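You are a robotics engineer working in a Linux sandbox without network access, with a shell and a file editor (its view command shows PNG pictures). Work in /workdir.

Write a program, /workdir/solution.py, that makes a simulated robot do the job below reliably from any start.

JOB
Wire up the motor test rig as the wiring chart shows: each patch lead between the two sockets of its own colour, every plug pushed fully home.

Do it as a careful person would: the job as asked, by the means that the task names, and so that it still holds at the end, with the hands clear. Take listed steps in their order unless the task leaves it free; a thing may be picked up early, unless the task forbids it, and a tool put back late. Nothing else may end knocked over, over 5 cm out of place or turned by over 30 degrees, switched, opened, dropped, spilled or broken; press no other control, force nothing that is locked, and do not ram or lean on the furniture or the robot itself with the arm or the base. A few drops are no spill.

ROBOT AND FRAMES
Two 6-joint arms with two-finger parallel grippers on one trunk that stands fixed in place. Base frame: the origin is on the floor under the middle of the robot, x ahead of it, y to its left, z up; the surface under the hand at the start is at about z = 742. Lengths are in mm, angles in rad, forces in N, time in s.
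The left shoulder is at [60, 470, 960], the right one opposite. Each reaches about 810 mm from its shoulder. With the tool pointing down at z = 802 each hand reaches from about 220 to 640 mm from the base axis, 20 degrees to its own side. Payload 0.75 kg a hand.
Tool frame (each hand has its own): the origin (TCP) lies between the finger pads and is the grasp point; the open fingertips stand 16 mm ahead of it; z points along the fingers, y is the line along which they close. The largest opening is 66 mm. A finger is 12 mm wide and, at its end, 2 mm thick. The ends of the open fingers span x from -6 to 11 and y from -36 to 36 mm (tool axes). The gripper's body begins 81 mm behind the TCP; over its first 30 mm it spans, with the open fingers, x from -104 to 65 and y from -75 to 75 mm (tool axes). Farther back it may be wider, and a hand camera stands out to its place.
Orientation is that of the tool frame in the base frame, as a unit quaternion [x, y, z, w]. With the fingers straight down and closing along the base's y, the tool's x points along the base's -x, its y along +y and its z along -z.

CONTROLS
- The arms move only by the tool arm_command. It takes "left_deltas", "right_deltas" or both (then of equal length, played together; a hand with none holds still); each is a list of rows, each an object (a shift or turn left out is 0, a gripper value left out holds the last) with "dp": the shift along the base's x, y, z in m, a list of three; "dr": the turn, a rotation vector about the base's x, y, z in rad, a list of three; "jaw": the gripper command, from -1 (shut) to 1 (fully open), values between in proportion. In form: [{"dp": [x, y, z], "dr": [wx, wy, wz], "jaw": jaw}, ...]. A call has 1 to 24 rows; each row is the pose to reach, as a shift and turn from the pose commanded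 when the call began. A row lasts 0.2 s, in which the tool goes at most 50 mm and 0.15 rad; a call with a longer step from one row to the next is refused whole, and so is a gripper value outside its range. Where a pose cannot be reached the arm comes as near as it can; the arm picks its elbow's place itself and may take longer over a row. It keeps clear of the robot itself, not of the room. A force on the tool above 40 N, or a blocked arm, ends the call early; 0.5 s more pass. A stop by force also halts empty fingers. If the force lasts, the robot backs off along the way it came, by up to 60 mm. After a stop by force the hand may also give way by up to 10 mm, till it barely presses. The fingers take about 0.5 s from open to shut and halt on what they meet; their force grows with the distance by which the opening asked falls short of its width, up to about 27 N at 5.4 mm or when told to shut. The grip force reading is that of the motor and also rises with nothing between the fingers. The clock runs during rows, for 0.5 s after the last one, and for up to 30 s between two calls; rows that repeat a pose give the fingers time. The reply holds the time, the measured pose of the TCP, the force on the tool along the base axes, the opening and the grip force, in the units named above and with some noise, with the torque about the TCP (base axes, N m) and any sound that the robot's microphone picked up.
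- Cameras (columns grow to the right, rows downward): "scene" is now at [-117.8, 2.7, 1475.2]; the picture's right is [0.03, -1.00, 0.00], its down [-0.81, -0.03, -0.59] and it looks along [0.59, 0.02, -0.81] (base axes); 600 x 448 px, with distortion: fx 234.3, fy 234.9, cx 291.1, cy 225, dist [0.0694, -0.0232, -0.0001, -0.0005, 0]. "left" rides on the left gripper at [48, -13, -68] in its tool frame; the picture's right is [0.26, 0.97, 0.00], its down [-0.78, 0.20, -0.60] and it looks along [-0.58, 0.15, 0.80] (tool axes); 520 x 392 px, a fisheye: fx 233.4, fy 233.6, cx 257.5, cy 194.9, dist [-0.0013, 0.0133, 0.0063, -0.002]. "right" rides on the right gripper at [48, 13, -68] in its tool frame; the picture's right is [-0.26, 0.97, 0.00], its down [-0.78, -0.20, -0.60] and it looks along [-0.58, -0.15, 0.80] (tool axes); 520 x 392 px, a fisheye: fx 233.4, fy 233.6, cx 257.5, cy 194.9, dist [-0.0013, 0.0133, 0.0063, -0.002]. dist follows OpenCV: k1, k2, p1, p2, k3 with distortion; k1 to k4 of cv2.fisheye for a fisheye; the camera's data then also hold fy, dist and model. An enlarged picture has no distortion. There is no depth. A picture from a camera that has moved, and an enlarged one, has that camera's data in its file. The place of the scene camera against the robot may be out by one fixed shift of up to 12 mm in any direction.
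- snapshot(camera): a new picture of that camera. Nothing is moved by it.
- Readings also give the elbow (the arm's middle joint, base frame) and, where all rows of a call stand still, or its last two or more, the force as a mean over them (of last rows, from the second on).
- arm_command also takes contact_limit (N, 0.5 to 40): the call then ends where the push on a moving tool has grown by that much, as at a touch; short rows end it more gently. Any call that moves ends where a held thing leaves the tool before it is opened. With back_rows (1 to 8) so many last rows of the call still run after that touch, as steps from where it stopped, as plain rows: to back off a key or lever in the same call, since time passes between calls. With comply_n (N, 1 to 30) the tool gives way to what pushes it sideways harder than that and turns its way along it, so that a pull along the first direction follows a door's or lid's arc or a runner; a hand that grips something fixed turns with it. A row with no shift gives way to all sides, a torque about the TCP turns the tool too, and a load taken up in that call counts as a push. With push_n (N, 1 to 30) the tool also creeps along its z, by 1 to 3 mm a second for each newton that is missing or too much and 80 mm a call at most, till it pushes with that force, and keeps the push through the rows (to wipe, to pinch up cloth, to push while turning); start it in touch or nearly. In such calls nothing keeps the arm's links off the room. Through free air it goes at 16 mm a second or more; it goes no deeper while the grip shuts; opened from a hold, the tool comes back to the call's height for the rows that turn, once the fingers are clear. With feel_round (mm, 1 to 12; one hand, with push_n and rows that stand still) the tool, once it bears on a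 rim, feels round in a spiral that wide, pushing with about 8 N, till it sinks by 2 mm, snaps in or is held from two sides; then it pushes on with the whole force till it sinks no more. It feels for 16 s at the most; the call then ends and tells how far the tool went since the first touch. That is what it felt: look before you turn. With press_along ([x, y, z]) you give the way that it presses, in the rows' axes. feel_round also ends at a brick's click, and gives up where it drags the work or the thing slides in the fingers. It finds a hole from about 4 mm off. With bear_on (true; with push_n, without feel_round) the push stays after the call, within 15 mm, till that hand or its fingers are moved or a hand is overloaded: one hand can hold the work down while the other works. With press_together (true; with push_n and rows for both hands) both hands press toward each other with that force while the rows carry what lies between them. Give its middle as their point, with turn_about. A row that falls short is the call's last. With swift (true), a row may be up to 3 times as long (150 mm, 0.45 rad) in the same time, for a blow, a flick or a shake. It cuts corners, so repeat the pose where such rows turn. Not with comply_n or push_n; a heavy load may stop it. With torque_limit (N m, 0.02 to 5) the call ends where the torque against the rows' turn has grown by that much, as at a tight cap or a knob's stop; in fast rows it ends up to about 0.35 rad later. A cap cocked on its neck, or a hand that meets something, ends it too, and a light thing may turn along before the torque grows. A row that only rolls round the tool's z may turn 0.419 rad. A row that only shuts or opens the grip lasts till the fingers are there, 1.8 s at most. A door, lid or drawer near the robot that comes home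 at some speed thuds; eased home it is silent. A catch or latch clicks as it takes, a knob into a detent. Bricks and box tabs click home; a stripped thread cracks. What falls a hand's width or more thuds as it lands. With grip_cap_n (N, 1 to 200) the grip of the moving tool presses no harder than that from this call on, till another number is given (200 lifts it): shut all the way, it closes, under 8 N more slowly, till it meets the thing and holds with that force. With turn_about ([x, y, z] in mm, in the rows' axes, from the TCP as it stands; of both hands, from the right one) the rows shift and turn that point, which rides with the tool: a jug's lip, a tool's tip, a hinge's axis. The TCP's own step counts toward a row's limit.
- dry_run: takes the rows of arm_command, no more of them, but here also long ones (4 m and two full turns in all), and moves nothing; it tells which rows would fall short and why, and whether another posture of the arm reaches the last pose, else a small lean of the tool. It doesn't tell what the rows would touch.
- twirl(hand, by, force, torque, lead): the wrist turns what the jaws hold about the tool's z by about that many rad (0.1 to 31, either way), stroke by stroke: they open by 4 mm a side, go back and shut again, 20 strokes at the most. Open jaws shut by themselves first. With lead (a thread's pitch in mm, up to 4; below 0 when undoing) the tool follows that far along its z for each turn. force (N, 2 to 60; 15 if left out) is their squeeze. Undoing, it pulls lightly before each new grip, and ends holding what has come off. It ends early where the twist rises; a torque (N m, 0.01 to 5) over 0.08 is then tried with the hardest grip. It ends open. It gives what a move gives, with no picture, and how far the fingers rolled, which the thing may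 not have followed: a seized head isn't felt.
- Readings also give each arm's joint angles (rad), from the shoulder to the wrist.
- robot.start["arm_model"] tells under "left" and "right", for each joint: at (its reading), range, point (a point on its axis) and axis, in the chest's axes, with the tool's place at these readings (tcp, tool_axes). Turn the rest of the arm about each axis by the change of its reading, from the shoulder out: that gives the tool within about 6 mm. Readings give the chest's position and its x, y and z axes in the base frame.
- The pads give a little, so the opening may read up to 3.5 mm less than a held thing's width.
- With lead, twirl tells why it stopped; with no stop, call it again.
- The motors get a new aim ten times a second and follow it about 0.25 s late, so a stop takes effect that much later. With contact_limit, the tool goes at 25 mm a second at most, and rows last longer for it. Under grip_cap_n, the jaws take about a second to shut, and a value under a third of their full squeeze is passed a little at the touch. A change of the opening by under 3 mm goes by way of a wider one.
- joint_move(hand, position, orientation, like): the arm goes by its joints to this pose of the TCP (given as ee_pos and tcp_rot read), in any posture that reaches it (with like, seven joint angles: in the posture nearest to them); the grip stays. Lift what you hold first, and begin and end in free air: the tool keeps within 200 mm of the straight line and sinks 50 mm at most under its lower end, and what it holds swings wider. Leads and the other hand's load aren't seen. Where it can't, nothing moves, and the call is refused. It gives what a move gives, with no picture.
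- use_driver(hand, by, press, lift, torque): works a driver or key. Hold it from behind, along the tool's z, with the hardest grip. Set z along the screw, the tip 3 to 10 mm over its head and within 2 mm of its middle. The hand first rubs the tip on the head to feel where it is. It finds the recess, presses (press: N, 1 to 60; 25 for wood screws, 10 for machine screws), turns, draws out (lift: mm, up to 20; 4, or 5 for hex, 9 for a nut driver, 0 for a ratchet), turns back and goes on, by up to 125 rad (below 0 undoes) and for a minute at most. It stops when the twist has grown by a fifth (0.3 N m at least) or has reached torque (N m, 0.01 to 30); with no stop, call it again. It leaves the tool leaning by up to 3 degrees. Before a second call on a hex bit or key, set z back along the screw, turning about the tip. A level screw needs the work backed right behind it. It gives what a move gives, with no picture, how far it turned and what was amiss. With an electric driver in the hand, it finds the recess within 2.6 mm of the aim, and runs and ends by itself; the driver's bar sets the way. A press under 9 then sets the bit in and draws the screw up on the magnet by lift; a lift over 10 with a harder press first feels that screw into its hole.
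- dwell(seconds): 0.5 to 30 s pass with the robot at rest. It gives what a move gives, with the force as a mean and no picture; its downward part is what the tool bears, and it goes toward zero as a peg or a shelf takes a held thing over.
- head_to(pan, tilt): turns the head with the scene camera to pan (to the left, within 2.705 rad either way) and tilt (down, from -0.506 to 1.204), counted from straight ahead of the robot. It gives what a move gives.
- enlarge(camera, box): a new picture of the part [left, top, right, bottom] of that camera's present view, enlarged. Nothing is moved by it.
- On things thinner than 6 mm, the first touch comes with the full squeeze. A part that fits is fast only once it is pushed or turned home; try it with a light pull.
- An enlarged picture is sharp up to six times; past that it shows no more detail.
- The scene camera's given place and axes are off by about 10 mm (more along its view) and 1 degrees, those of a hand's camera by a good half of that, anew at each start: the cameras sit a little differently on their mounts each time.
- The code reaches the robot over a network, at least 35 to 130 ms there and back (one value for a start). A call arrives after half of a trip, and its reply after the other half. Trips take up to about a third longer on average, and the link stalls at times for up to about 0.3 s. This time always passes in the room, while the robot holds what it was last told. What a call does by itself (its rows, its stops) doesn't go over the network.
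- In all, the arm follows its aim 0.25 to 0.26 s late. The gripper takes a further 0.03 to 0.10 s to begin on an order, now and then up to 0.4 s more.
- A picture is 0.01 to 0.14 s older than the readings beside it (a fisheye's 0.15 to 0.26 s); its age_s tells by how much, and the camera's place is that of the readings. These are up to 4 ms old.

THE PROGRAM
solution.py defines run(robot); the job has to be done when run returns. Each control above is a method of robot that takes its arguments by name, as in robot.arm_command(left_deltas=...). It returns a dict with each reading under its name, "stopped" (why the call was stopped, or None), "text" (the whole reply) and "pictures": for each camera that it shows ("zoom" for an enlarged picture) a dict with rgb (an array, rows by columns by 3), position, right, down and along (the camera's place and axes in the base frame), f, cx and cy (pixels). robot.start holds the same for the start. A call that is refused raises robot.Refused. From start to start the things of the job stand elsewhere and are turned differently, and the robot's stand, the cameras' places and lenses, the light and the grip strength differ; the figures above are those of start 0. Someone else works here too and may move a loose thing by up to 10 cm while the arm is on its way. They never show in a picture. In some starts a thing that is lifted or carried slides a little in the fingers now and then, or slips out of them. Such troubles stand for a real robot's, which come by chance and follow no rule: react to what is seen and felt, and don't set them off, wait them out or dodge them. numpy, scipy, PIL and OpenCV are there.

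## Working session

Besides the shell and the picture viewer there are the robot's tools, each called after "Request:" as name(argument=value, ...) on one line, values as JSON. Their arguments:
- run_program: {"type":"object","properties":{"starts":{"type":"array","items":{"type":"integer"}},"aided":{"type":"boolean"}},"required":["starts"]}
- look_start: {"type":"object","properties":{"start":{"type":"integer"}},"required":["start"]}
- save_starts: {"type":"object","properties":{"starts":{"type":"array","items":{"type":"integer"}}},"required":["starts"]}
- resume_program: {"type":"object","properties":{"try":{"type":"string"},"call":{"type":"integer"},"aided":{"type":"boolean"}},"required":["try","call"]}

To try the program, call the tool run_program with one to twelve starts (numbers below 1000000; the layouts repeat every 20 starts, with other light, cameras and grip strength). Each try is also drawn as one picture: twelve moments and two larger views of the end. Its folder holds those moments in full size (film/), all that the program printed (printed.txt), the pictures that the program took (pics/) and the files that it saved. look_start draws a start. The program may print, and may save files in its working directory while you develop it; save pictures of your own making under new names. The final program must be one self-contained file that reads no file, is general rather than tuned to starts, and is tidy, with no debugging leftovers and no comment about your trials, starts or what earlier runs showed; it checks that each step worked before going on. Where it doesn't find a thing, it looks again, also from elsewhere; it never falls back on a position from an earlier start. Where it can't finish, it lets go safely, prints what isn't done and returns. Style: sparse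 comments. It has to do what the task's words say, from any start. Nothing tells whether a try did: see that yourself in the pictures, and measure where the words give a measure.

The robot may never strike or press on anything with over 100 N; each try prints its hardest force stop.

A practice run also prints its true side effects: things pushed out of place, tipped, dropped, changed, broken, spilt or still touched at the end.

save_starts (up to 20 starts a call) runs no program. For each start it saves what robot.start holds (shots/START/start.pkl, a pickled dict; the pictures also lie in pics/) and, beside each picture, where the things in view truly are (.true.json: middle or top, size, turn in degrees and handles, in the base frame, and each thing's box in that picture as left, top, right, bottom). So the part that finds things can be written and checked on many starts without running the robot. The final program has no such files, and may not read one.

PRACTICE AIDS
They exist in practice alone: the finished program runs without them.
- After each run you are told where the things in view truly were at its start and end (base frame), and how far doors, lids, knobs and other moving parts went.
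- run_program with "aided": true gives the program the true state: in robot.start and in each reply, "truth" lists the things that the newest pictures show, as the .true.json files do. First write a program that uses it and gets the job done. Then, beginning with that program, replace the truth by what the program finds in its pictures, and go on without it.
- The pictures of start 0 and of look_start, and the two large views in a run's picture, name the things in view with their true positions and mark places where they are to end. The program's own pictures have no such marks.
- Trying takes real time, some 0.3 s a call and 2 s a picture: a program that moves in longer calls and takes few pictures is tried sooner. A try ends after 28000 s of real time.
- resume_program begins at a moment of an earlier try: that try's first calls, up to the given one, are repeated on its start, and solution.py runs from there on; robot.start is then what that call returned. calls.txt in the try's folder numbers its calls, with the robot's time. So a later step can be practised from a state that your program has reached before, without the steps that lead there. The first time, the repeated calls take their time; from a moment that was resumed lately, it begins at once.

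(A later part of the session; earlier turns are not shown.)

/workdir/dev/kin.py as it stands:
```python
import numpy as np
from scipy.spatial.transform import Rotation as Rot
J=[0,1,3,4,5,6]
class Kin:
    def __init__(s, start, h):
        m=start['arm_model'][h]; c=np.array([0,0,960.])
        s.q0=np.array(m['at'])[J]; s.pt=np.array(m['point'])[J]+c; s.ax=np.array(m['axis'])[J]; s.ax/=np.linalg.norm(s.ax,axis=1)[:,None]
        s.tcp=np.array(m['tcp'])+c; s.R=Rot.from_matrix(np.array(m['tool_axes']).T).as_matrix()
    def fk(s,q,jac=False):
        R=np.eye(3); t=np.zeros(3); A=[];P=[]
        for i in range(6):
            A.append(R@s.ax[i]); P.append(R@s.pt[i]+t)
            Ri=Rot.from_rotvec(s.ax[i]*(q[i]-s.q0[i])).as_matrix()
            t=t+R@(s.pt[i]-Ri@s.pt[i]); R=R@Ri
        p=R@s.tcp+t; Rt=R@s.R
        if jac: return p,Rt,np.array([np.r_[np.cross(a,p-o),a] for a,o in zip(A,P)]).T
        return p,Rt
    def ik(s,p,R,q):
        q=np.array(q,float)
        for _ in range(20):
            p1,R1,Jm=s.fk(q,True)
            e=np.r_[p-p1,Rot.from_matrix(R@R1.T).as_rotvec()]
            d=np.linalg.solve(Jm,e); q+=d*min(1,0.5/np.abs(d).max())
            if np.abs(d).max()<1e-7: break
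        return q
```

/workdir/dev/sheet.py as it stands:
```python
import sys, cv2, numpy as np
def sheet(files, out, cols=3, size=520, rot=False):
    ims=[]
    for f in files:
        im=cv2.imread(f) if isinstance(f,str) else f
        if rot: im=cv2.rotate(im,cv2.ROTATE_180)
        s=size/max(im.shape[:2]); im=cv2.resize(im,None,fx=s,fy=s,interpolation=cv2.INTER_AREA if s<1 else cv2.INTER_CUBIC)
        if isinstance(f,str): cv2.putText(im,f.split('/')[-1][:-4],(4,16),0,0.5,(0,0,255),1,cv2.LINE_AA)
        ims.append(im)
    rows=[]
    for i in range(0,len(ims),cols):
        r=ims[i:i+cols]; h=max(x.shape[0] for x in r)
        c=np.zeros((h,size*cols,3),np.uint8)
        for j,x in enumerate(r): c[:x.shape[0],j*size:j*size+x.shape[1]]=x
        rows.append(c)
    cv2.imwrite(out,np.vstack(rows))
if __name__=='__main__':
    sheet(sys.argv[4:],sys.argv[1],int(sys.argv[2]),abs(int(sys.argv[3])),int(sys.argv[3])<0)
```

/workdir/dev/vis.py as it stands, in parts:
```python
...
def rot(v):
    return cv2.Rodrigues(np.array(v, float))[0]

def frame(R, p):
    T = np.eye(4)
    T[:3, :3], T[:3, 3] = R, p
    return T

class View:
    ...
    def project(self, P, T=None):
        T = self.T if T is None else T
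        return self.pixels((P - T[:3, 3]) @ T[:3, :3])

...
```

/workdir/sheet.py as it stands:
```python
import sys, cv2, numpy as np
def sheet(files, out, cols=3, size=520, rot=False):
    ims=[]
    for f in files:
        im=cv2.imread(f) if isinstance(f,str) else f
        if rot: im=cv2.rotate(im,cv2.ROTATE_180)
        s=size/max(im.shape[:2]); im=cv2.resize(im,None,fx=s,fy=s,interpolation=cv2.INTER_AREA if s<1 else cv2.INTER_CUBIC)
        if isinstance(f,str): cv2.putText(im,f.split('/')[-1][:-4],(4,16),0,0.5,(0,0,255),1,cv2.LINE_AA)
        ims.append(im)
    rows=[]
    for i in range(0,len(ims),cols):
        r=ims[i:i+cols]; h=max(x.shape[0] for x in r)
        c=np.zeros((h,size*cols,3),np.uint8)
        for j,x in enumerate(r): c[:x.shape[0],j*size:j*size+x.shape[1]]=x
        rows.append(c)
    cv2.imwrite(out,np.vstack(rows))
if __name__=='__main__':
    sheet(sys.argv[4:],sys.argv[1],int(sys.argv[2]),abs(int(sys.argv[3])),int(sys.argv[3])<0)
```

View /workdir/view/b.png

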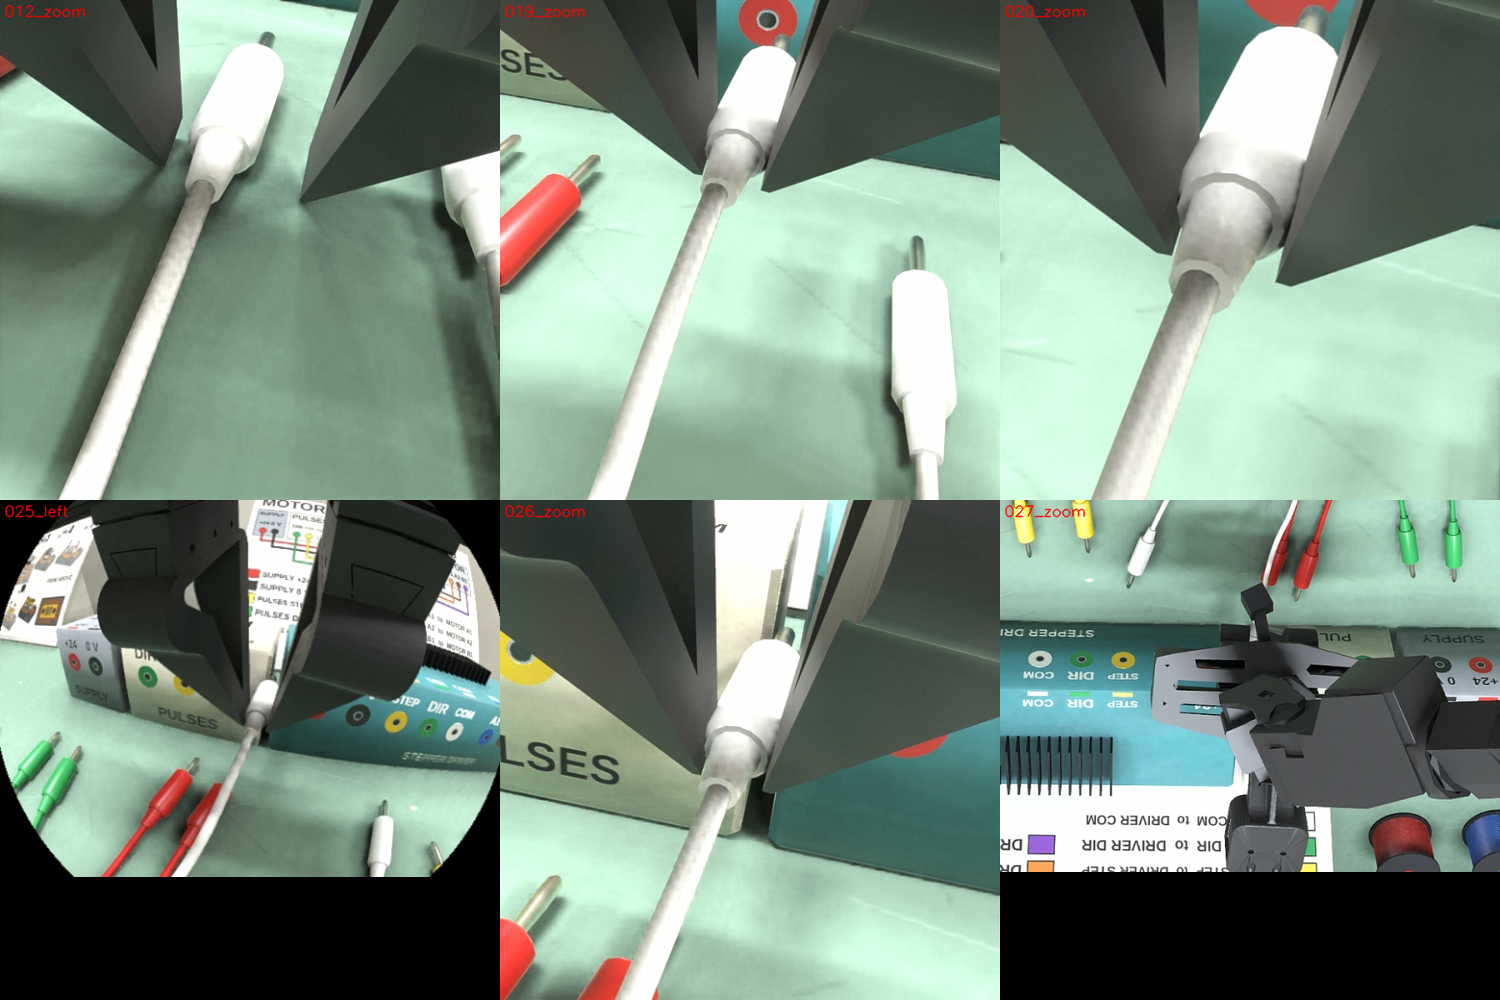

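View /workdir/runs/006_start8/pics/007_zoom.png

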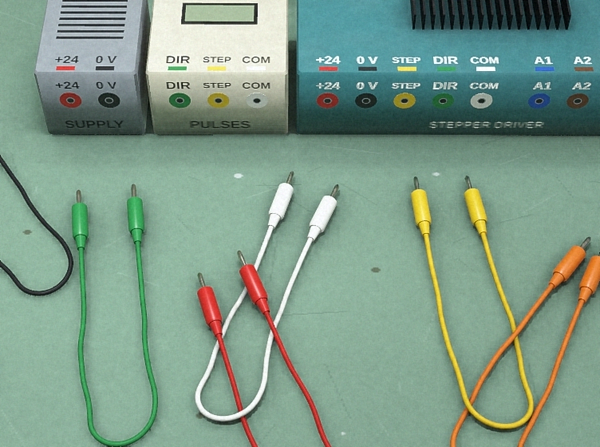

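```bash
cd /workdir; cat > dev/b1.py <<'E'
import sys,pickle,glob; sys.path.insert(0,'dev')
from kin import *
np.set_printoptions(precision=1, suppress=True, linewidth=200)
D=[]
for f in sorted(glob.glob('runs/00[56]_start*/log.pkl')):
    s=int(f.split('start')[1].split('/')[0])
    L=pickle.load(open(f,'rb')); st=L[0][2]
    for h in ('left','right'):
        k=Kin(st,h); qp=np.array(st[h+'_joint angles'])[J]
        pp,Rp=np.array(st[h+'_ee_pos']),Rot.from_quat(st[h+'_tcp_rot']); qc=qp.copy()
        if s==0: print(h,k.q0*1000,k.pt,k.ax,st['arm_model'][h]['range'])
        for e in L:
            if e[0]=='move' and e[1]==h:
                r=e[4]; q=np.array(r[h+'_joint angles'])[J]
                R=Rot.from_quat(e[3]); 
                try:
                    qc1=k.ik(e[2],R.as_matrix(),q)
                    dr=(R*Rp.inv()).as_rotvec()
                    qb=k.ik(pp+(e[2]-pp)*0.8,(Rot.from_rotvec(dr*0.8)*Rp).as_matrix(),q)
                except Exception: continue
                _,_,Jm=k.fk(q,True)
                tau=Jm.T@np.r_[np.array(r[h+'_wrist_force'])/1000,r[h+'_ft_torque']]
                D.append(dict(s=s,h=h,q=q,d=qc1-q,last=qc1-qb,dq=q-qp,tau=tau,p=e[2],stopped=r['stopped'],text=r['text']))
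                qp=q; pp,Rp=e[2],R
pickle.dump(D,open('dev/b1.pkl','wb'))
for d in D:
    if d['s'] in (4,7): print(d['s'],d['h'][0],d['p'],'d',d['d']*1000,'last',np.sign(d['last'])*(np.abs(d['last'])>0.005),'tau',np.round(d['tau']*100))
print(D[5]['text'])
E
python3 dev/b1.py
```

```text
left [ 921.7  365.1 1310.9   -1.1 1484.9  917.2] [[  60.   470.   912. ]
 [  60.   470.   960. ]
 [ 158.4  340.3 1219. ]
 [ 278.6  181.9 1197.9]
 [ 338.7  102.7 1187.4]
 [ 337.6  104.4 1082.7]] [[ 0.   0.  -1. ]
 [ 0.8  0.6  0. ]
 [ 0.8  0.6  0. ]
 [-0.6  0.8  0.1]
 [ 0.8  0.6  0. ]
 [ 0.  -0.   1. ]] [[-3.05433, 3.05433], [-1.81514, 1.22173], [0.0, 0.0], [0.03491, 3.10669], [-3.05433, 3.05433], [-1.8326, 2.19911], [-3.05433, 3.05433]]
right [ 697.8   90.2 1621.1   -0.7 1451.8  693.2] [[  60.  -470.   911.9]
 [  60.  -470.   960. ]
 [ 126.2 -414.5 1253.4]
 [ 277.9 -287.3 1225.4]
 [ 353.8 -223.6 1211.4]
 [ 352.1 -225.1 1106.7]] [[ 0.   0.   1. ]
 [-0.6  0.8  0. ]
 [-0.6  0.8  0. ]
 [ 0.8  0.6 -0.1]
 [-0.6  0.8 -0. ]
 [-0.  -0.  -1. ]] [[-3.05433, 3.05433], [-1.81514, 1.22173], [0.0, 0.0], [0.03491, 3.10669], [-3.05433, 3.05433], [-1.8326, 2.19911], [-3.05433, 3.05433]]
4 l [330. 480. 950.] d [ 23.5  18.6  15.8 -48.5 -41.2  61.5] last [-1. -1.  1.  1. -1. -1.] tau [ -12.  -72. -108.    4.  -24.    7.]
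4 l [460.6 195.4 885. ] d [  6.8  14.9 -19.3 -20.7  13.3  24.5] last [ 1.  1. -1. -1.  1.  1.] tau [-31.  27. 181.  26.  74.   3.]
4 l [410.6  40.  900. ] d [ -2.9  13.8 -32.6  12.8  17.9   5.5] last [ 1.  1. -1.  1.  1.  1.] tau [-118.   30.  185.   23.  138.  -10.]
4 l [490.6 147.7 840. ] d [  4.4  -1.5 -18.7   2.8  17.5  -4.4] last [-1.  1.  1.  1. -1. -1.] tau [  12.   -3. -189.  -23. -103.    4.]
4 l [420.  60. 805.] d [  5.4  16.8 -33.7  -1.9  19.1  13.5] last [ 1.  1. -1. -0.  1.  1.] tau [-66.  28. 188.  18. 113.  -6.]
4 l [420. 160. 805.] d [ -1.4  -5.4  -7.2 -10.4   5.7  19.2] last [-1. -1.  1. -1. -1.  1.] tau [  32.   42. -165.  -24.  -94.   -5.]
4 l [420. 260. 805.] d [  4.2  -0.8   0.6 -30.6   8.4  43.5] last [-1. -1.  1. -1. -1.  1.] tau [  31.   17. -194.  -26.  -73.   -4.]
4 l [330. 480. 950.] d [  9.5  13.6  -3.2 -36.5 -30.2  40.5] last [-1. -1. -1.  1.  1. -1.] tau [ 52.  80. 126.  21.  36.   1.]
4 r [ 330. -480.  950.] d [ 21.5  16.   12.6 -42.5 -34.5  52.2] last [-1. -1.  1.  1. -1. -1.] tau [ -24.  -56. -198.   -1.  -92.    4.]
4 r [ 460.6 -284.6  885. ] d [  9.8  14.3 -23.7  -5.5  17.    9.9] last [ 1.  1. -1. -1. -1.  1.] tau [-60.  34. 141.  13.  62.   3.]
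4 r [410.6 -40.  900. ] d [ -0.9  11.9 -40.1  10.7  22.   -7.8] last [ 1.  1. -1.  1.  1.  0.] tau [-100.   55.  219.   42.  145.   -7.]
4 r [ 490.6 -192.3  840. ] d [  2.4 -13.3  -2.4   3.5   3.5  -3.4] last [-1. -0.  1.  1. -1. -1.] tau [  59.  123. -129.    4. -105.   10.]
4 r [420. -60. 805.] d [ -3.7  12.  -34.1  17.1  14.2  -7.9] last [ 1.  1. -1.  1.  1.  1.] tau [-111.   33.  213.    5.  139.  -10.]
4 r [ 420. -160.  805.] d [ -5.4 -10.2  -7.5   7.6   3.8 -11.2] last [-1. -1.  1. -1. -1.  1.] tau [  32.   39. -150.  -12.  -87.    4.]
4 r [ 420. -260.  805.] d [ -4.8  -5.5  -9.8  15.4   6.5 -15.8] last [-1. -1.  1. -1. -1.  1.] tau [  29.   30. -136.  -18.  -55.   -4.]
4 r [ 330. -480.  950.] d [  4.5  12.   -3.4 -26.5 -18.5  22.2] last [-1. -1. -1.  1.  1. -1.] tau [-11.  42.  35.  -1.  -6.   4.]
7 l [330. 480. 950.] d [ 28.9   8.9  23.  -50.9 -39.7  69. ] last [-1. -1.  1.  1. -1. -1.] tau [  38.  -22. -125.   16.  -60.   -2.]
7 l [430.3 227.2 885. ] d [ 12.1  29.2 -15.  -56.1   9.5  68.6] last [ 1.  1. -1. -1.  1.  1.] tau [-37. -17. 136.  15.  55.  -1.]
7 l [380.3  40.  900. ] d [ 1.2  1.4  2.1  6.1  1.8 22.7] last [ 1.  1. -1.  1.  1.  1.] tau [-96. -23. 162.  18. 139.  -8.]
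7 l [460.3 163.6 840. ] d [ -3.9 -15.5   0.8   9.3   2.   -8.4] last [-1. -0.  1.  1. -1. -1.] tau [  60.   86. -155.  -10. -115.    3.]
7 l [420.  60. 805.] d [ -1.7  22.9 -36.9  12.   10.1  -1.7] last [ 1.  1. -1.  1.  1.  1.] tau [-88.  -8. 189.  -0. 132. -14.]
7 l [420. 160. 805.] d [ -8.5  -8.2  10.7 -11.5 -11.4  14.1] last [-1. -1.  1. -1. -1.  1.] tau [  80.   20. -163.  -14. -100.   -2.]
7 l [420. 260. 805.] d [ -7.   11.4  -4.6 -38.   -2.7  39.6] last [-1. -1.  1. -1. -1.  1.] tau [  13.   20. -193.  -20.  -67.    3.]
7 l [330. 480. 950.] d [  6.9  13.9   6.  -40.9 -34.7  39. ] last [-1. -1. -1.  1.  1. -1.] tau [16. 46. 26. 11. -6.  4.]
7 r [ 330. -480.  950.] d [  4.4   9.6  20.7 -26.7 -37.2  27.3] last [-1. -1.  1.  1. -1. -1.] tau [  29.  -24. -158.   18.  -74.    3.]
7 r [ 430.3 -252.8  885. ] d [ 11.2  19.3 -16.7 -34.1  16.4  41.9] last [ 1.  1. -1. -1.  1.  1.] tau [-54. -67.  72.   7.  47.   2.]
7 r [380.3 -40.  900. ] d [  1.2   5.5 -17.2   9.   10.9   5.7] last [ 1.  1. -1.  1.  1.  1.] tau [-125.    2.  149.   10.  122.   -9.]
7 r [ 460.3 -176.4  840. ] d [  2.7 -12.7  -2.5   3.6   4.2  -0.8] last [-1. -0.  1.  1. -1. -1.] tau [ 101.   98. -126.   -0. -106.    1.]
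7 r [420. -60. 805.] d [  3.2  15.9 -41.2  20.   23.3  -5.9] last [ 1.  1. -1.  1.  1.  1.] tau [-63.  46. 209.  14. 121. -11.]
7 r [ 420. -160.  805.] d [ -0.5  -7.3 -17.5  21.6  12.9 -12.2] last [-1. -1.  1. -1. -1.  1.] tau [  64.  -19. -210.  -27. -103.   -3.]
7 r [ 420. -260.  805.] d [ -1.9  -2.8 -16.8  29.7   9.6 -23.1] last [-1. -1.  1. -1. -1.  1.] tau [  38.   42. -163.  -19.  -69.   -1.]
7 r [ 330. -480.  950.] d [  6.4   1.6   5.7 -29.7 -11.2  33.3] last [-1. -1. -1.  1.  1. -1.] tau [  25.  -16. -108.   15.  -58.    2.]
clock: 16.7
left_ee_pos: [438.6, 300.0, 827.9]
left_tcp_rot: [-0.002, 0.977, 0.0, 0.213]
left_wrist_force: [0.2, -1.6, 2.3]
left_ft_torque: [0.06, 0.09, 0.09]
left_finger_gap: 22.7
left_gripper_force: 0.0
left_joint angles: [0.524, 0.279, 0.0, 2.128, -0.548, 0.414, 0.995]
left_elbow: [180.8, 400.1, 1232.1]
right_ee_pos: [327.8, -479.6, 945.3]
right_tcp_rot: [0.0, 0.978, 0.002, 0.207]
right_wrist_force: [2.8, 1.1, 0.3]
right_ft_torque: [-0.03, -0.03, -0.02]
right_finger_gap: 65.9
right_gripper_force: 0.0
right_joint angles: [-0.054, -0.478, 0.0, 2.482, 0.037, 0.723, -0.075]
right_elbow: [-25.0, -464.9, 1254.0]
left joints allow a turn about the tool's z of: [4.014, -2.094]
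chest position: [-0.0, 0.1, 959.9]
chest axes: [[1.0, 0.0, 0.0], [0.0, 1.0, 0.0], [0.0, 0.0, 1.0]]
head pan, tilt: [0.002, 0.918]
```

```bash
cd /workdir; cat > dev/b1.py <<'E'
import sys,pickle,glob; sys.path.insert(0,'dev')
from kin import *
np.set_printoptions(precision=1, suppress=True, linewidth=200)
D=[]
for f in sorted(glob.glob('runs/00[56]_start*/log.pkl')):
    s=int(f.split('start')[1].split('/')[0])
    L=pickle.load(open(f,'rb')); st=L[0][2]
    for h in ('left','right'):
        k=Kin(st,h); qp=np.array(st[h+'_joint angles'])[J]
        pp,Rp=np.array(st[h+'_ee_pos']),Rot.from_quat(st[h+'_tcp_rot']); qc=qp.copy()
        p0,R0=k.fk(qp)
        if s in(4,7): print('start',p0-pp,Rot.from_matrix(R0@Rp.as_matrix().T).as_rotvec()*1000)
        for e in L:
            if e[0]=='move' and e[1]==h:
                r=e[4]; q=np.array(r[h+'_joint angles'])[J]
                R=Rot.from_quat(e[3]); 
                pm,Rm,Jm=k.fk(q,True)
                pr,Rr=np.array(r[h+'_ee_pos']),Rot.from_quat(r[h+'_tcp_rot'])
                mis=np.r_[pm-pr,Rot.from_matrix(Rm@Rr.as_matrix().T).as_rotvec()*1000]
                err=np.r_[e[2]-pr,(R*Rr.inv()).as_rotvec()]
                d=np.linalg.solve(Jm,err)
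                last=np.linalg.solve(Jm,np.r_[e[2]-pp,(R*Rp.inv()).as_rotvec()])
                tau=Jm.T@np.r_[np.array(r[h+'_wrist_force'])/1000,r[h+'_ft_torque']] 
                Jn=Jm.copy(); Jn[:3]/=1000; tau=Jn.T@np.r_[r[h+'_wrist_force'],r[h+'_ft_torque']]
                D.append(dict(s=s,h=h,q=q,d=d,last=last,dq=q-qp,tau=tau,p=e[2],stopped=r['stopped'],mis=mis,err=err,k=k))
                qp=q; pp,Rp=e[2],R
pickle.dump(D,open('dev/b1.pkl','wb'))
for d in D:
    if d['s'] in (4,7): print(d['s'],d['h'][0],d['p'],'mis',d['mis'],'err',d['err'][:3],d['err'][3:]*1000,'d',d['d']*1000)
E
python3 dev/b1.py
```

```text
start [ 0.3  0.3 -0.6] [ 0.4  0.6 -0.3]
start [-0.5 -0.1  0.1] [ 0.8 -0.4  0.1]
start [-0.1 -0.2 -0.6] [-0.6  1.9 -0.1]
start [-0.2  0.2  0.4] [ 0.1 -2.  -0.8]
4 l [330. 480. 950.] mis [-0.2 -0.1 -0.6 -0.1  1.3 -0.8] err [ 1.8  0.  -7.8] [15.3 -1.6 12.4] d [ 23.6  18.4  17.3 -45.2 -42.2  57.1]
4 l [460.6 195.4 885. ] mis [ 0.1 -0.4  0.   0.   0.3 -0.8] err [ 3.7 -4.1  0.1] [ 3.7 -9.8  6.2] d [  7.2  15.6 -20.4 -19.7  13.2  23.2]
4 l [410.6  40.  900. ] mis [ 0.4 -0.3  0.4 -0.5  0.1 -0.8] err [ 3.  -2.8  1.9] [-13.6   1.6  23.8] d [ -3.4  13.7 -34.   13.6  17.4   3.5]
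4 l [490.6 147.7 840. ] mis [ 0.2  0.1  0.5 -1.  -1.6  0.5] err [ 2.1 -3.3  6.5] [-0.5 -7.9  1.9] d [  4.2  -3.  -17.7   1.3  16.6  -2.5]
4 l [420.  60. 805.] mis [ 0.1  0.1 -0.2  2.  -0.2 -0.6] err [ 2.6 -5.7  0.7] [-1.7 -7.9 14. ] d [  5.5  17.6 -34.4  -2.4  20.4  12.7]
4 l [420. 160. 805.] mis [-0.4  0.2 -0.3  0.1  1.4 -1.4] err [ 3.3 -0.9  4.6] [ -9.4 -11.8  12. ] d [-1.7 -5.7 -5.5 -9.1  4.1 17.1]
4 l [420. 260. 805.] mis [ 0.1 -0.3  0.2 -0.8 -0.5 -0.9] err [ 1.1 -0.1  1.5] [ -1.2 -11.8  12.1] d [  4.3  -1.2   0.3 -31.2   7.5  43.7]
4 l [330. 480. 950.] mis [-0.1  0.1 -0.2 -0.1 -0.9 -0.2] err [5.6 2.6 0. ] [ 15.3 -18.1  12.4] d [  8.6  12.7  -1.6 -33.5 -32.3  36.6]
4 r [ 330. -480.  950.] mis [-0.   0.2  0.4 -0.2 -1.   0.8] err [ 1.8  0.4 -5.6] [-14.4  -3.6  -8. ] d [ 22.3  14.   12.8 -40.8 -34.4  49.9]
4 r [ 460.6 -284.6  885. ] mis [ 0.1  0.2  0.4  1.  -1.1  0.1] err [4.9 4.5 1.7] [-4.6 -8.  -4.3] d [ 10.1  13.4 -23.5  -8.2  16.5  13.1]
4 r [410.6 -40.  900. ] mis [ 0.3 -0.2  0.2  0.4 -1.6 -3.8] err [3.2 4.1 5.3] [  8.9  -4.3 -19.1] d [ -1.   12.3 -40.8   9.9  24.4  -4.6]
4 r [ 490.6 -192.3  840. ] mis [-0.5 -0.3  0.1  0.6  0.9 -1.5] err [0.2 1.8 7.3] [ 8.2 -7.9  0.1] d [  2.3 -15.   -0.3   4.6   3.7  -2.7]
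4 r [420. -60. 805.] mis [-0.5  0.4 -0.4 -0.1  0.6 -0. ] err [4. 5. 2.] [  9.9   2.2 -13.9] d [ -2.6  12.7 -34.4  17.8  14.4  -7.4]
4 r [ 420. -160.  805.] mis [-0.2 -0.2  0.2 -0.8  1.1 -1.1] err [3.7 0.6 6.6] [ 7.3 -6.  -4.2] d [ -5.5 -11.1  -7.5  10.7   5.6 -13.7]
4 r [ 420. -260.  805.] mis [ 0.1 -0.5 -0.1 -1.6 -1.4  1.1] err [ 4.  -0.4  4.1] [ 1.6 -7.9 -5.8] d [ -5.2  -5.7  -8.3   9.    6.5 -11.5]
4 r [ 330. -480.  950.] mis [-0.1 -0.1 -0.1  1.2  0.2 -0.7] err [ 3.7 -2.4 -0.4] [-13.   -7.9  -5.6] d [  3.3  11.6  -3.  -23.7 -18.4  19.8]
7 l [330. 480. 950.] mis [ 0.4  0.2  0.7  1.4 -2.4 -0.8] err [ 0.1 -1.1 -6.8] [15.3 -6.  12.4] d [ 28.4   6.9  22.3 -48.7 -40.7  64.4]
7 l [430.3 227.2 885. ] mis [ 0.  -0.1  0.4 -1.1 -0.8 -0.2] err [ 3.  -5.  -4.8] [ 3.  -9.8  8.1] d [ 12.4  28.1 -14.3 -59.3   8.1  72.1]
7 l [380.3  40.  900. ] mis [-0.2  0.3 -0.2  1.9  0.9 -0.5] err [-1.8  0.9 -2.3] [-11.5   4.4  18.2] d [ 1.4  1.4  2.7  6.7  2.5 21.2]
7 l [460.3 163.6 840. ] mis [-0.3  0.3  0.1  0.4  0.9  0.4] err [1.  0.8 7. ] [-9.3 -3.6  3.7] d [ -4.  -16.6   2.1  10.4   2.6  -9.2]
7 l [420.  60. 805.] mis [-0.  -0.1  0.5 -1.9  0.2 -0.2] err [ 4.  -5.5 -1.7] [-9.4  2.2 12. ] d [ -2.1  21.1 -35.4  13.    8.4  -2.2]
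7 l [420. 160. 805.] mis [ 0.4 -0.3  0.6  0.  -2.7 -1.1] err [2.4 2.8 2.2] [-9.8 -7.9  5.7] d [ -8.1  -8.8  10.4 -15.4 -11.2  16.3]
7 l [420. 260. 805.] mis [-0.1 -0.5 -0.2  0.2  0.7 -1.1] err [ 3.9  1.3 -2.3] [-0.1 -7.9  8.2] d [ -6.   12.2  -5.6 -35.3  -2.7  36.8]
7 l [330. 480. 950.] mis [-0.  -0.  -0.2 -0.7  0.1  0.9] err [ 3.7  3.6 -3.1] [ 19.2 -11.8  13.4] d [  6.8  13.8   6.7 -38.5 -35.7  37.4]
7 r [ 330. -480.  950.] mis [-0.  -0.1 -0.3  0.2 -1.   1.3] err [ 0.  -2.5 -7.2] [-12.   -6.   -9.4] d [  2.6   9.   22.5 -22.3 -39.3  20.6]
7 r [ 430.3 -252.8  885. ] mis [ 0.2 -0.2  0.4 -0.5 -1.4 -0.2] err [ 3.5  3.7 -1.1] [ -7.5 -10.2  -7.6] d [ 11.3  18.5 -16.4 -39.2  16.9  46.3]
7 r [380.3 -40.  900. ] mis [ 0.  -0.3 -0.5  0.6  1.1 -1.9] err [-0.1  1.9  1. ] [ 10.6   2.6 -16.3] d [  0.7   6.  -16.9  10.2  10.9   7. ]
7 r [ 460.3 -176.4  840. ] mis [ 0.8 -0.   0.4 -0.5 -2.1  1. ] err [1.2 2.1 7.1] [ 8.2 -9.9  0.1] d [  1.9 -12.7  -3.6   1.2   3.9  -1. ]
7 r [420. -60. 805.] mis [-0.4  0.5  0.5  2.8 -0.8  1. ] err [1.8 7.4 2.6] [  9.9   2.2 -13.9] d [  4.1  13.7 -38.9  19.9  20.4  -4.6]
7 r [ 420. -160.  805.] mis [ 0.1  0.4  0.2  2.  -1.8  1.1] err [3.4 3.9 7.2] [ 13.3  -6.  -10.9] d [ -0.2  -8.1 -16.6  18.6  10.4  -9.4]
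7 r [ 420. -260.  805.] mis [ 0.1 -0.1 -0.4 -1.3 -1.1  1.7] err [4.5 1.9 3.9] [ 4.5 -6.  -9.1] d [ -1.8  -1.7 -16.1  23.4   8.9 -18.9]
7 r [ 330. -480.  950.] mis [ 0.  -0.6 -0.2 -1.1  0.2  1.4] err [ 0.  -2.5 -1.9] [-12.   -1.6  -9.4] d [  2.9   2.4   5.9 -26.5 -11.9  25.7]
```

```bash
cd /workdir; cat > dev/b2.py <<'E'
import sys,pickle,glob; sys.path.insert(0,'dev')
from kin import *
from scipy.optimize import least_squares
np.set_printoptions(precision=2, suppress=True, linewidth=200)
def feats(k,q):
    R=np.eye(3); t=np.zeros(3); A=[];P=[]
    for i in range(6):
        A.append(R@k.ax[i]); P.append(R@k.pt[i]+t)
        Ri=Rot.from_rotvec(k.ax[i]*(q[i]-k.q0[i])).as_matrix()
        t=t+R@(k.pt[i]-Ri@k.pt[i]); R=R@Ri
    p=R@k.tcp+t
    def lev(i,c): return -np.cross(A[i],c-P[i])[2]/1000
    return np.array([[lev(i,c) if j>i else 0 for c,j in ((P[2],2),(P[4],4),(p,6))] for i in range(6)])
G=[]
for f in sorted(glob.glob('runs/00[56]_start*/log.pkl')):
    s=int(f.split('start')[1].split('/')[0])
    L=pickle.load(open(f,'rb')); st=L[0][2]
    for h in ('left','right'):
        k=Kin(st,h); q=np.array(st[h+'_joint angles'])[J]
        pp,Rp=np.array(st[h+'_ee_pos']),Rot.from_quat(st[h+'_tcp_rot']); qc=q.copy(); seq=[]
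        for e in L:
            if e[0]=='move' and e[1]==h:
                r=e[4]; q=np.array(r[h+'_joint angles'])[J]
                R=Rot.from_quat(e[3]); pm,Rm,Jm=k.fk(q,True)
                pr,Rr=np.array(r[h+'_ee_pos']),Rot.from_quat(r[h+'_tcp_rot'])
                err=np.r_[e[2]-pr,(R*Rr.inv()).as_rotvec()]
                if np.abs(err[:3]).max()>22 or r['stopped']: break
                dr=(R*Rp.inv()).as_rotvec(); path=[]; qq=q
                for a in np.linspace(1,0,11):
                    qq=k.ik(pp+(e[2]-pp)*a,(Rot.from_rotvec(dr*a)*Rp).as_matrix(),qq); path.append(qq)
                seq.append((np.diff(path[::-1],axis=0),Jm,err,feats(k,q),q,e[2]))
                pp,Rp=e[2],R
        G.append((s,h,seq))
pickle.dump(G,open('dev/b2.pkl','wb'))
W=np.array([1,1,1,400,400,400.])
def res(x,seq):
    half=np.abs(x[:6])/1000+1e-4; c=x[6:]/1000; out=[]; st=np.zeros(6)
    for steps,Jm,err,F,q,p in seq:
        for d in steps: st=np.clip(st+d/half,-1,1)
        sag=np.array([0,F[1]@c[0:3],F[2,1:]@c[3:5],F[3,2]*c[5],F[4,2]*c[6],0])
        out.append((err-Jm@(st*half+sag))*W)
    out=np.array(out); return out-out.mean(0)
G6=[g for g in G if g[0]>3 and len(g[2])>3]
r=least_squares(lambda x:np.concatenate([res(x,g[2]).ravel() for g in G6]),np.r_[5,11,9,2,2,4,np.zeros(7)],loss='soft_l1')
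print(r.x); print(r.fun.reshape(-1,6).std(0))
for g in G6[:24]:
    r1=least_squares(lambda x:np.r_[res(x,g[2]).ravel(),(x-r.x)/np.r_[np.ones(6)*4,np.ones(7)*10]],r.x,loss='soft_l1')
    print(g[0],g[1],len(g[2]),r1.x,res(r.x,g[2]).std(0)[:3],res(r1.x,g[2]).std(0)[:3])
E
python3 dev/b2.py
```

```text
[  1.17  12.89  10.85   5.84   3.24   5.73 -74.82  46.18 -46.23 -45.93  -2.29 -54.7  -62.34]
[1.07 1.1  1.24 1.14 1.1  1.36]
10 left 8 [  2.3   13.46  11.45   4.23   3.76   5.32 -77.92  50.24 -42.91 -46.42  -6.28 -56.53 -62.58] [0.68 1.3  0.83] [0.6  1.08 0.67]
10 right 8 [  0.89  12.73  10.57   4.89   2.34   5.6  -77.    48.42 -45.18 -46.73  -6.57 -54.53 -62.07] [0.7  0.75 1.4 ] [0.55 0.67 1.35]
12 left 8 [  1.7   12.24  10.09   5.2    2.82   5.22 -72.18  44.89 -45.49 -46.75  -1.62 -52.86 -63.01] [1.1  0.91 1.33] [1.02 0.88 1.25]
12 right 8 [  2.83  13.93  13.59   7.02   3.68   8.55 -74.87  48.19 -42.69 -50.57  -6.66 -56.81 -58.89] [1.07 1.67 0.82] [0.96 1.19 0.71]
15 left 8 [  0.75  12.42  11.21   6.47   3.87   6.09 -73.14  48.07 -44.87 -47.08  -4.15 -56.84 -65.92] [0.88 1.2  1.39] [0.88 1.17 1.44]
15 right 8 [ -0.    12.37  12.47   6.09   3.59   4.7  -70.4   49.53 -46.18 -44.61  -3.7  -51.07 -61.67] [1.05 1.39 1.06] [0.57 1.34 0.73]
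16 left 8 [  2.1   12.95  11.27   4.61   5.78   6.74 -67.8   47.06 -43.7  -48.49  -2.83 -56.17 -64.1 ] [0.29 0.87 1.11] [0.32 0.74 0.75]
16 right 8 [  0.39  13.76  11.79   6.16   3.67   5.71 -74.93  46.96 -46.46 -45.28  -2.59 -55.99 -59.51] [0.41 0.63 0.99] [0.38 0.66 0.95]
17 left 8 [  0.62  12.92  11.57   6.99   2.42   8.68 -81.92  45.3  -46.95 -43.93   0.61 -54.19 -60.21] [1.63 1.14 1.06] [1.45 1.24 1.04]
17 right 8 [  0.21  12.51   9.38   6.36   1.89   5.67 -77.92  46.17 -44.4  -45.54  -0.82 -51.99 -63.16] [1.08 0.88 1.2 ] [0.9  0.8  1.06]
18 left 8 [  1.17  15.2   10.86   5.45   3.61   5.2  -77.89  45.52 -47.   -47.16  -4.26 -55.54 -61.1 ] [0.76 1.   1.8 ] [0.66 0.96 1.17]
18 right 8 [  1.57  12.93  11.31   8.6    3.11   7.69 -73.16  43.76 -45.78 -46.93  -0.59 -54.97 -63.36] [0.65 0.87 0.88] [0.68 0.84 0.95]
4 left 8 [  0.51  11.79   8.21   6.52   0.49   6.87 -76.4   45.66 -45.91 -45.45  -1.3  -55.94 -64.03] [1.38 1.14 1.56] [1.21 1.1  1.55]
4 right 8 [  0.34  11.86  11.39   5.44   3.4    5.64 -75.51  46.64 -46.06 -42.     3.81 -56.23 -63.84] [1.25 1.07 1.43] [1.17 0.98 1.12]
5 left 8 [  1.68  11.99   9.4    6.64   1.61   5.81 -71.53  44.19 -48.23 -45.38   1.89 -54.42 -61.95] [1.27 0.87 0.8 ] [0.99 0.78 0.77]
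5 right 8 [  0.    14.27  11.33   7.03   3.03   8.18 -79.69  41.64 -48.23 -45.04   0.59 -56.46 -62.37] [1.03 0.75 1.76] [1.08 0.76 1.39]
6 left 8 [  1.66  12.09   9.53   4.34   1.02   3.68 -72.83  46.   -46.78 -45.38  -1.32 -55.15 -63.14] [1.02 0.71 1.19] [0.81 0.75 1.12]
6 right 8 [  2.46  12.79  10.82   5.71   4.23   5.3  -75.09  45.82 -45.42 -45.08   0.44 -55.26 -61.49] [0.64 0.65 0.53] [0.62 0.47 0.56]
7 left 8 [  1.85  13.54  11.28   5.96   2.24   4.49 -72.46  46.45 -48.14 -46.57  -7.01 -53.82 -63.56] [1.41 2.55 1.62] [1.33 2.58 1.53]
7 right 8 [  2.66  13.09  10.66   5.67   5.56   6.56 -81.57  45.29 -49.7  -38.63   2.67 -55.77 -59.02] [1.48 1.32 1.41] [1.09 1.28 0.92]
8 left 8 [  0.59  12.87   9.32   6.87   2.67   7.02 -73.06  43.38 -47.68 -47.99  -3.22 -57.25 -65.9 ] [1.01 0.81 0.92] [1.09 0.54 0.78]
8 right 8 [  1.05  12.66  11.19   5.83   4.14   3.47 -77.17  45.68 -46.71 -46.28  -2.24 -52.41 -58.61] [0.71 0.68 1.46] [0.74 0.63 1.53]
9 left 8 [  1.3   12.53   8.69   7.3    2.41   6.39 -71.68  46.65 -46.91 -48.12  -6.72 -55.18 -63.97] [1.42 0.46 1.26] [1.08 0.4  1.18]
9 right 8 [  0.42  13.89  12.78   3.57   3.9    2.66 -72.4   44.83 -46.81 -48.19  -0.83 -55.42 -62.64] [1.42 0.85 1.  ] [1.17 0.82 0.9 ]
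```

```bash
cd /workdir; cat > dev/b3.py <<'E'
import sys,pickle,glob; sys.path.insert(0,'dev')
from vis import *
from kin import *
np.set_printoptions(precision=2, suppress=True, linewidth=200)
out=pickle.load(open('dev/pnp.pkl','rb'))
pic=out[0,'left'][1][0][0]; print({k:v for k,v in pic.items() if k!='rgb'})
def chain(k,q):
    R=np.eye(3); t=np.zeros(3); A=[];P=[]
    for i in range(6):
        A.append(R@k.ax[i]); P.append(R@k.pt[i]+t)
        Ri=rot(k.ax[i]*(q[i]-k.q0[i]))
        t=t+R@(k.pt[i]-Ri@k.pt[i]); R=R@Ri
    return np.array(A),np.array(P),frame(R@k.R,R@k.tcp+t)
for (s,h),(S,data,st) in out.items():
    k=Kin(st,h); V=[]
    for pic,r,obs in data:
        v=View(pic); q=np.array(r[h+'_joint angles'])[J]; A,P,T=chain(k,q)
        lev=np.array([-np.cross(A[i],(P[4]*0.5+T[:3,3]*0.5 if i<3 else T[:3,3])-P[i])[2]/300 for i in range(6)])
        V.append((v,A,P,lev,[o[0] for o in obs],np.array([o[1] for o in obs]),q))
    qm=np.mean([v[6] for v in V],0)
    def cam(x,v,A,P,lev,q):
        dq=x[3:9]+x[15:21]*lev+x[21:27]*(q-qm); T=v.told@frame(rot(x[12:15]),x[9:12])
        for i in range(5,-1,-1):
            R=rot(A[i]*dq[i]); T=frame(R,P[i]-R@P[i])@T
        return frame(np.eye(3),x[:3])@T
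    for name,sf,sg in (('rigid',1e-5,1e-5),('flex',.02,1e-5),('flex+gain',.02,.01)):
        sig=np.r_[20,20,3,[.03]*6,[4]*3,[.008]*3,[sf]*6,[sg]*6]
        def cost(x): return np.r_[np.concatenate([(v.project(S[K],cam(x*sig,v,A,P,lev,q))-uv).ravel() for v,A,P,lev,K,uv,q in V])/0.3,x]
        r=least_squares(cost,np.zeros(27),loss='soft_l1',f_scale=3)
        x=r.x*sig; e=r.fun[:-27]*0.3
        print(s,h[0],name,len(V),len(e)//2,'rms %.2f med %.2f'%(e.std(),np.median(abs(e))),'base',x[:3],'dq',np.degrees(x[3:9]),'mount',x[9:12],np.degrees(x[12:15]),'flex',np.degrees(x[15:21]) if sf>1e-4 else '',x[21:]*100 if sg>1e-4 else '')
E
python3 dev/b3.py
```

```text
{'position': array([306.1, 136.6, 938.1]), 'right': array([-0.24,  0.97, -0.1 ]), 'down': array([0.46, 0.2 , 0.87]), 'along': array([ 0.86,  0.16, -0.49]), 'f': 233.4, 'cx': 257.5, 'cy': 194.9, 'fy': 233.6, 'dist': array([-0.  ,  0.01,  0.01, -0.  ]), 'model': 'fisheye', 'age_s': 0.159}
0 l rigid 13 56 rms 0.28 med 0.14 base [ -0.9  -13.96  -3.04] dq [ 0.07 -0.28  0.2  -0.13 -0.61 -2.23] mount [ 3.64  0.41 -9.59] [-0.05 -0.26 -0.08] flex  
0 l flex 13 56 rms 0.24 med 0.12 base [  0.46 -13.9   -5.89] dq [ 0.1  -0.7   0.7  -0.12 -0.31 -2.23] mount [  3.71   2.14 -11.9 ] [ 0.29 -0.26 -0.07] flex [-0.    0.21 -0.68 -0.3  -0.79 -0.  ] 
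0 l flex+gain 13 56 rms 0.22 med 0.11 base [ -0.71 -12.94  -2.9 ] dq [ 0.15  0.23 -0.07 -0.01 -0.45 -2.19] mount [  3.71   1.99 -10.46] [ 0.32 -0.21 -0.02] flex [-0.   -0.15 -0.09 -0.69 -0.44  0.  ] [-0.25  0.62  0.39 -0.35 -0.01 -0.08]
0 r rigid 12 61 rms 0.64 med 0.24 base [ -3.28 -18.45  -2.73] dq [-1.48 -0.41  0.14  4.16 -1.02 -2.06] mount [-0.09 -2.2   2.9 ] [0.59 0.53 0.09] flex  
0 r flex 12 61 rms 0.58 med 0.25 base [ -7.46 -18.26  -7.  ] dq [-1.66 -0.99 -0.6   4.03 -1.21 -2.27] mount [ 0.62 -2.76  4.88] [ 0.25  0.4  -0.  ] flex [ 0.    0.03  0.96  0.06  0.3  -0.  ] 
0 r flex+gain 12 61 rms 0.50 med 0.26 base [ -5.08 -15.04  -8.81] dq [-1.86  0.69 -0.61  3.7  -1.04 -2.49] mount [-0.07 -3.14  3.61] [0.05 0.75 0.24] flex [ 0.   -1.32  1.6   2.57  0.87 -0.  ] [ 0.86  1.88 -0.12  1.14  1.35  0.38]
numpy/_core/fromnumeric.py:3860: RuntimeWarning: Mean of empty slice.
  return _methods._mean(a, axis=axis, dtype=dtype,
numpy/_core/_methods.py:144: RuntimeWarning: invalid value encountered in scalar divide
  ret = ret.dtype.type(ret / rcount)
Traceback (most recent call last):
  File "/workdir/dev/b3.py", line 29, in <module>
    r=least_squares(cost,np.zeros(27),loss='soft_l1',f_scale=3)
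  File "/workdir/dev/b3.py", line 28, in cost
    def cost(x): return np.r_[np.concatenate([(v.project(S[K],cam(x*sig,v,A,P,lev,q))-uv).ravel() for v,A,P,lev,K,uv,q in V])/0.3,x]
                              ~~~~~~~~~~~~~~^^^^^^^^^^^^^^^^^^^^^^^^^^^^^^^^^^^^^^^^^^^^^^^^^^^^^^^^^^^^^^^^^^^^^^^^^^^^^^^^^
ValueError: need at least one array to concatenate
```

```bash
cd /workdir; d=runs/006_start8/pics; python3 sheet.py view/b.png 3 -500 $d/010_left.png $d/013_left.png $d/017_left.png $d/011_zoom.png $d/022_zoom.png $d/040_zoom.png
```

```text
(no output)
```

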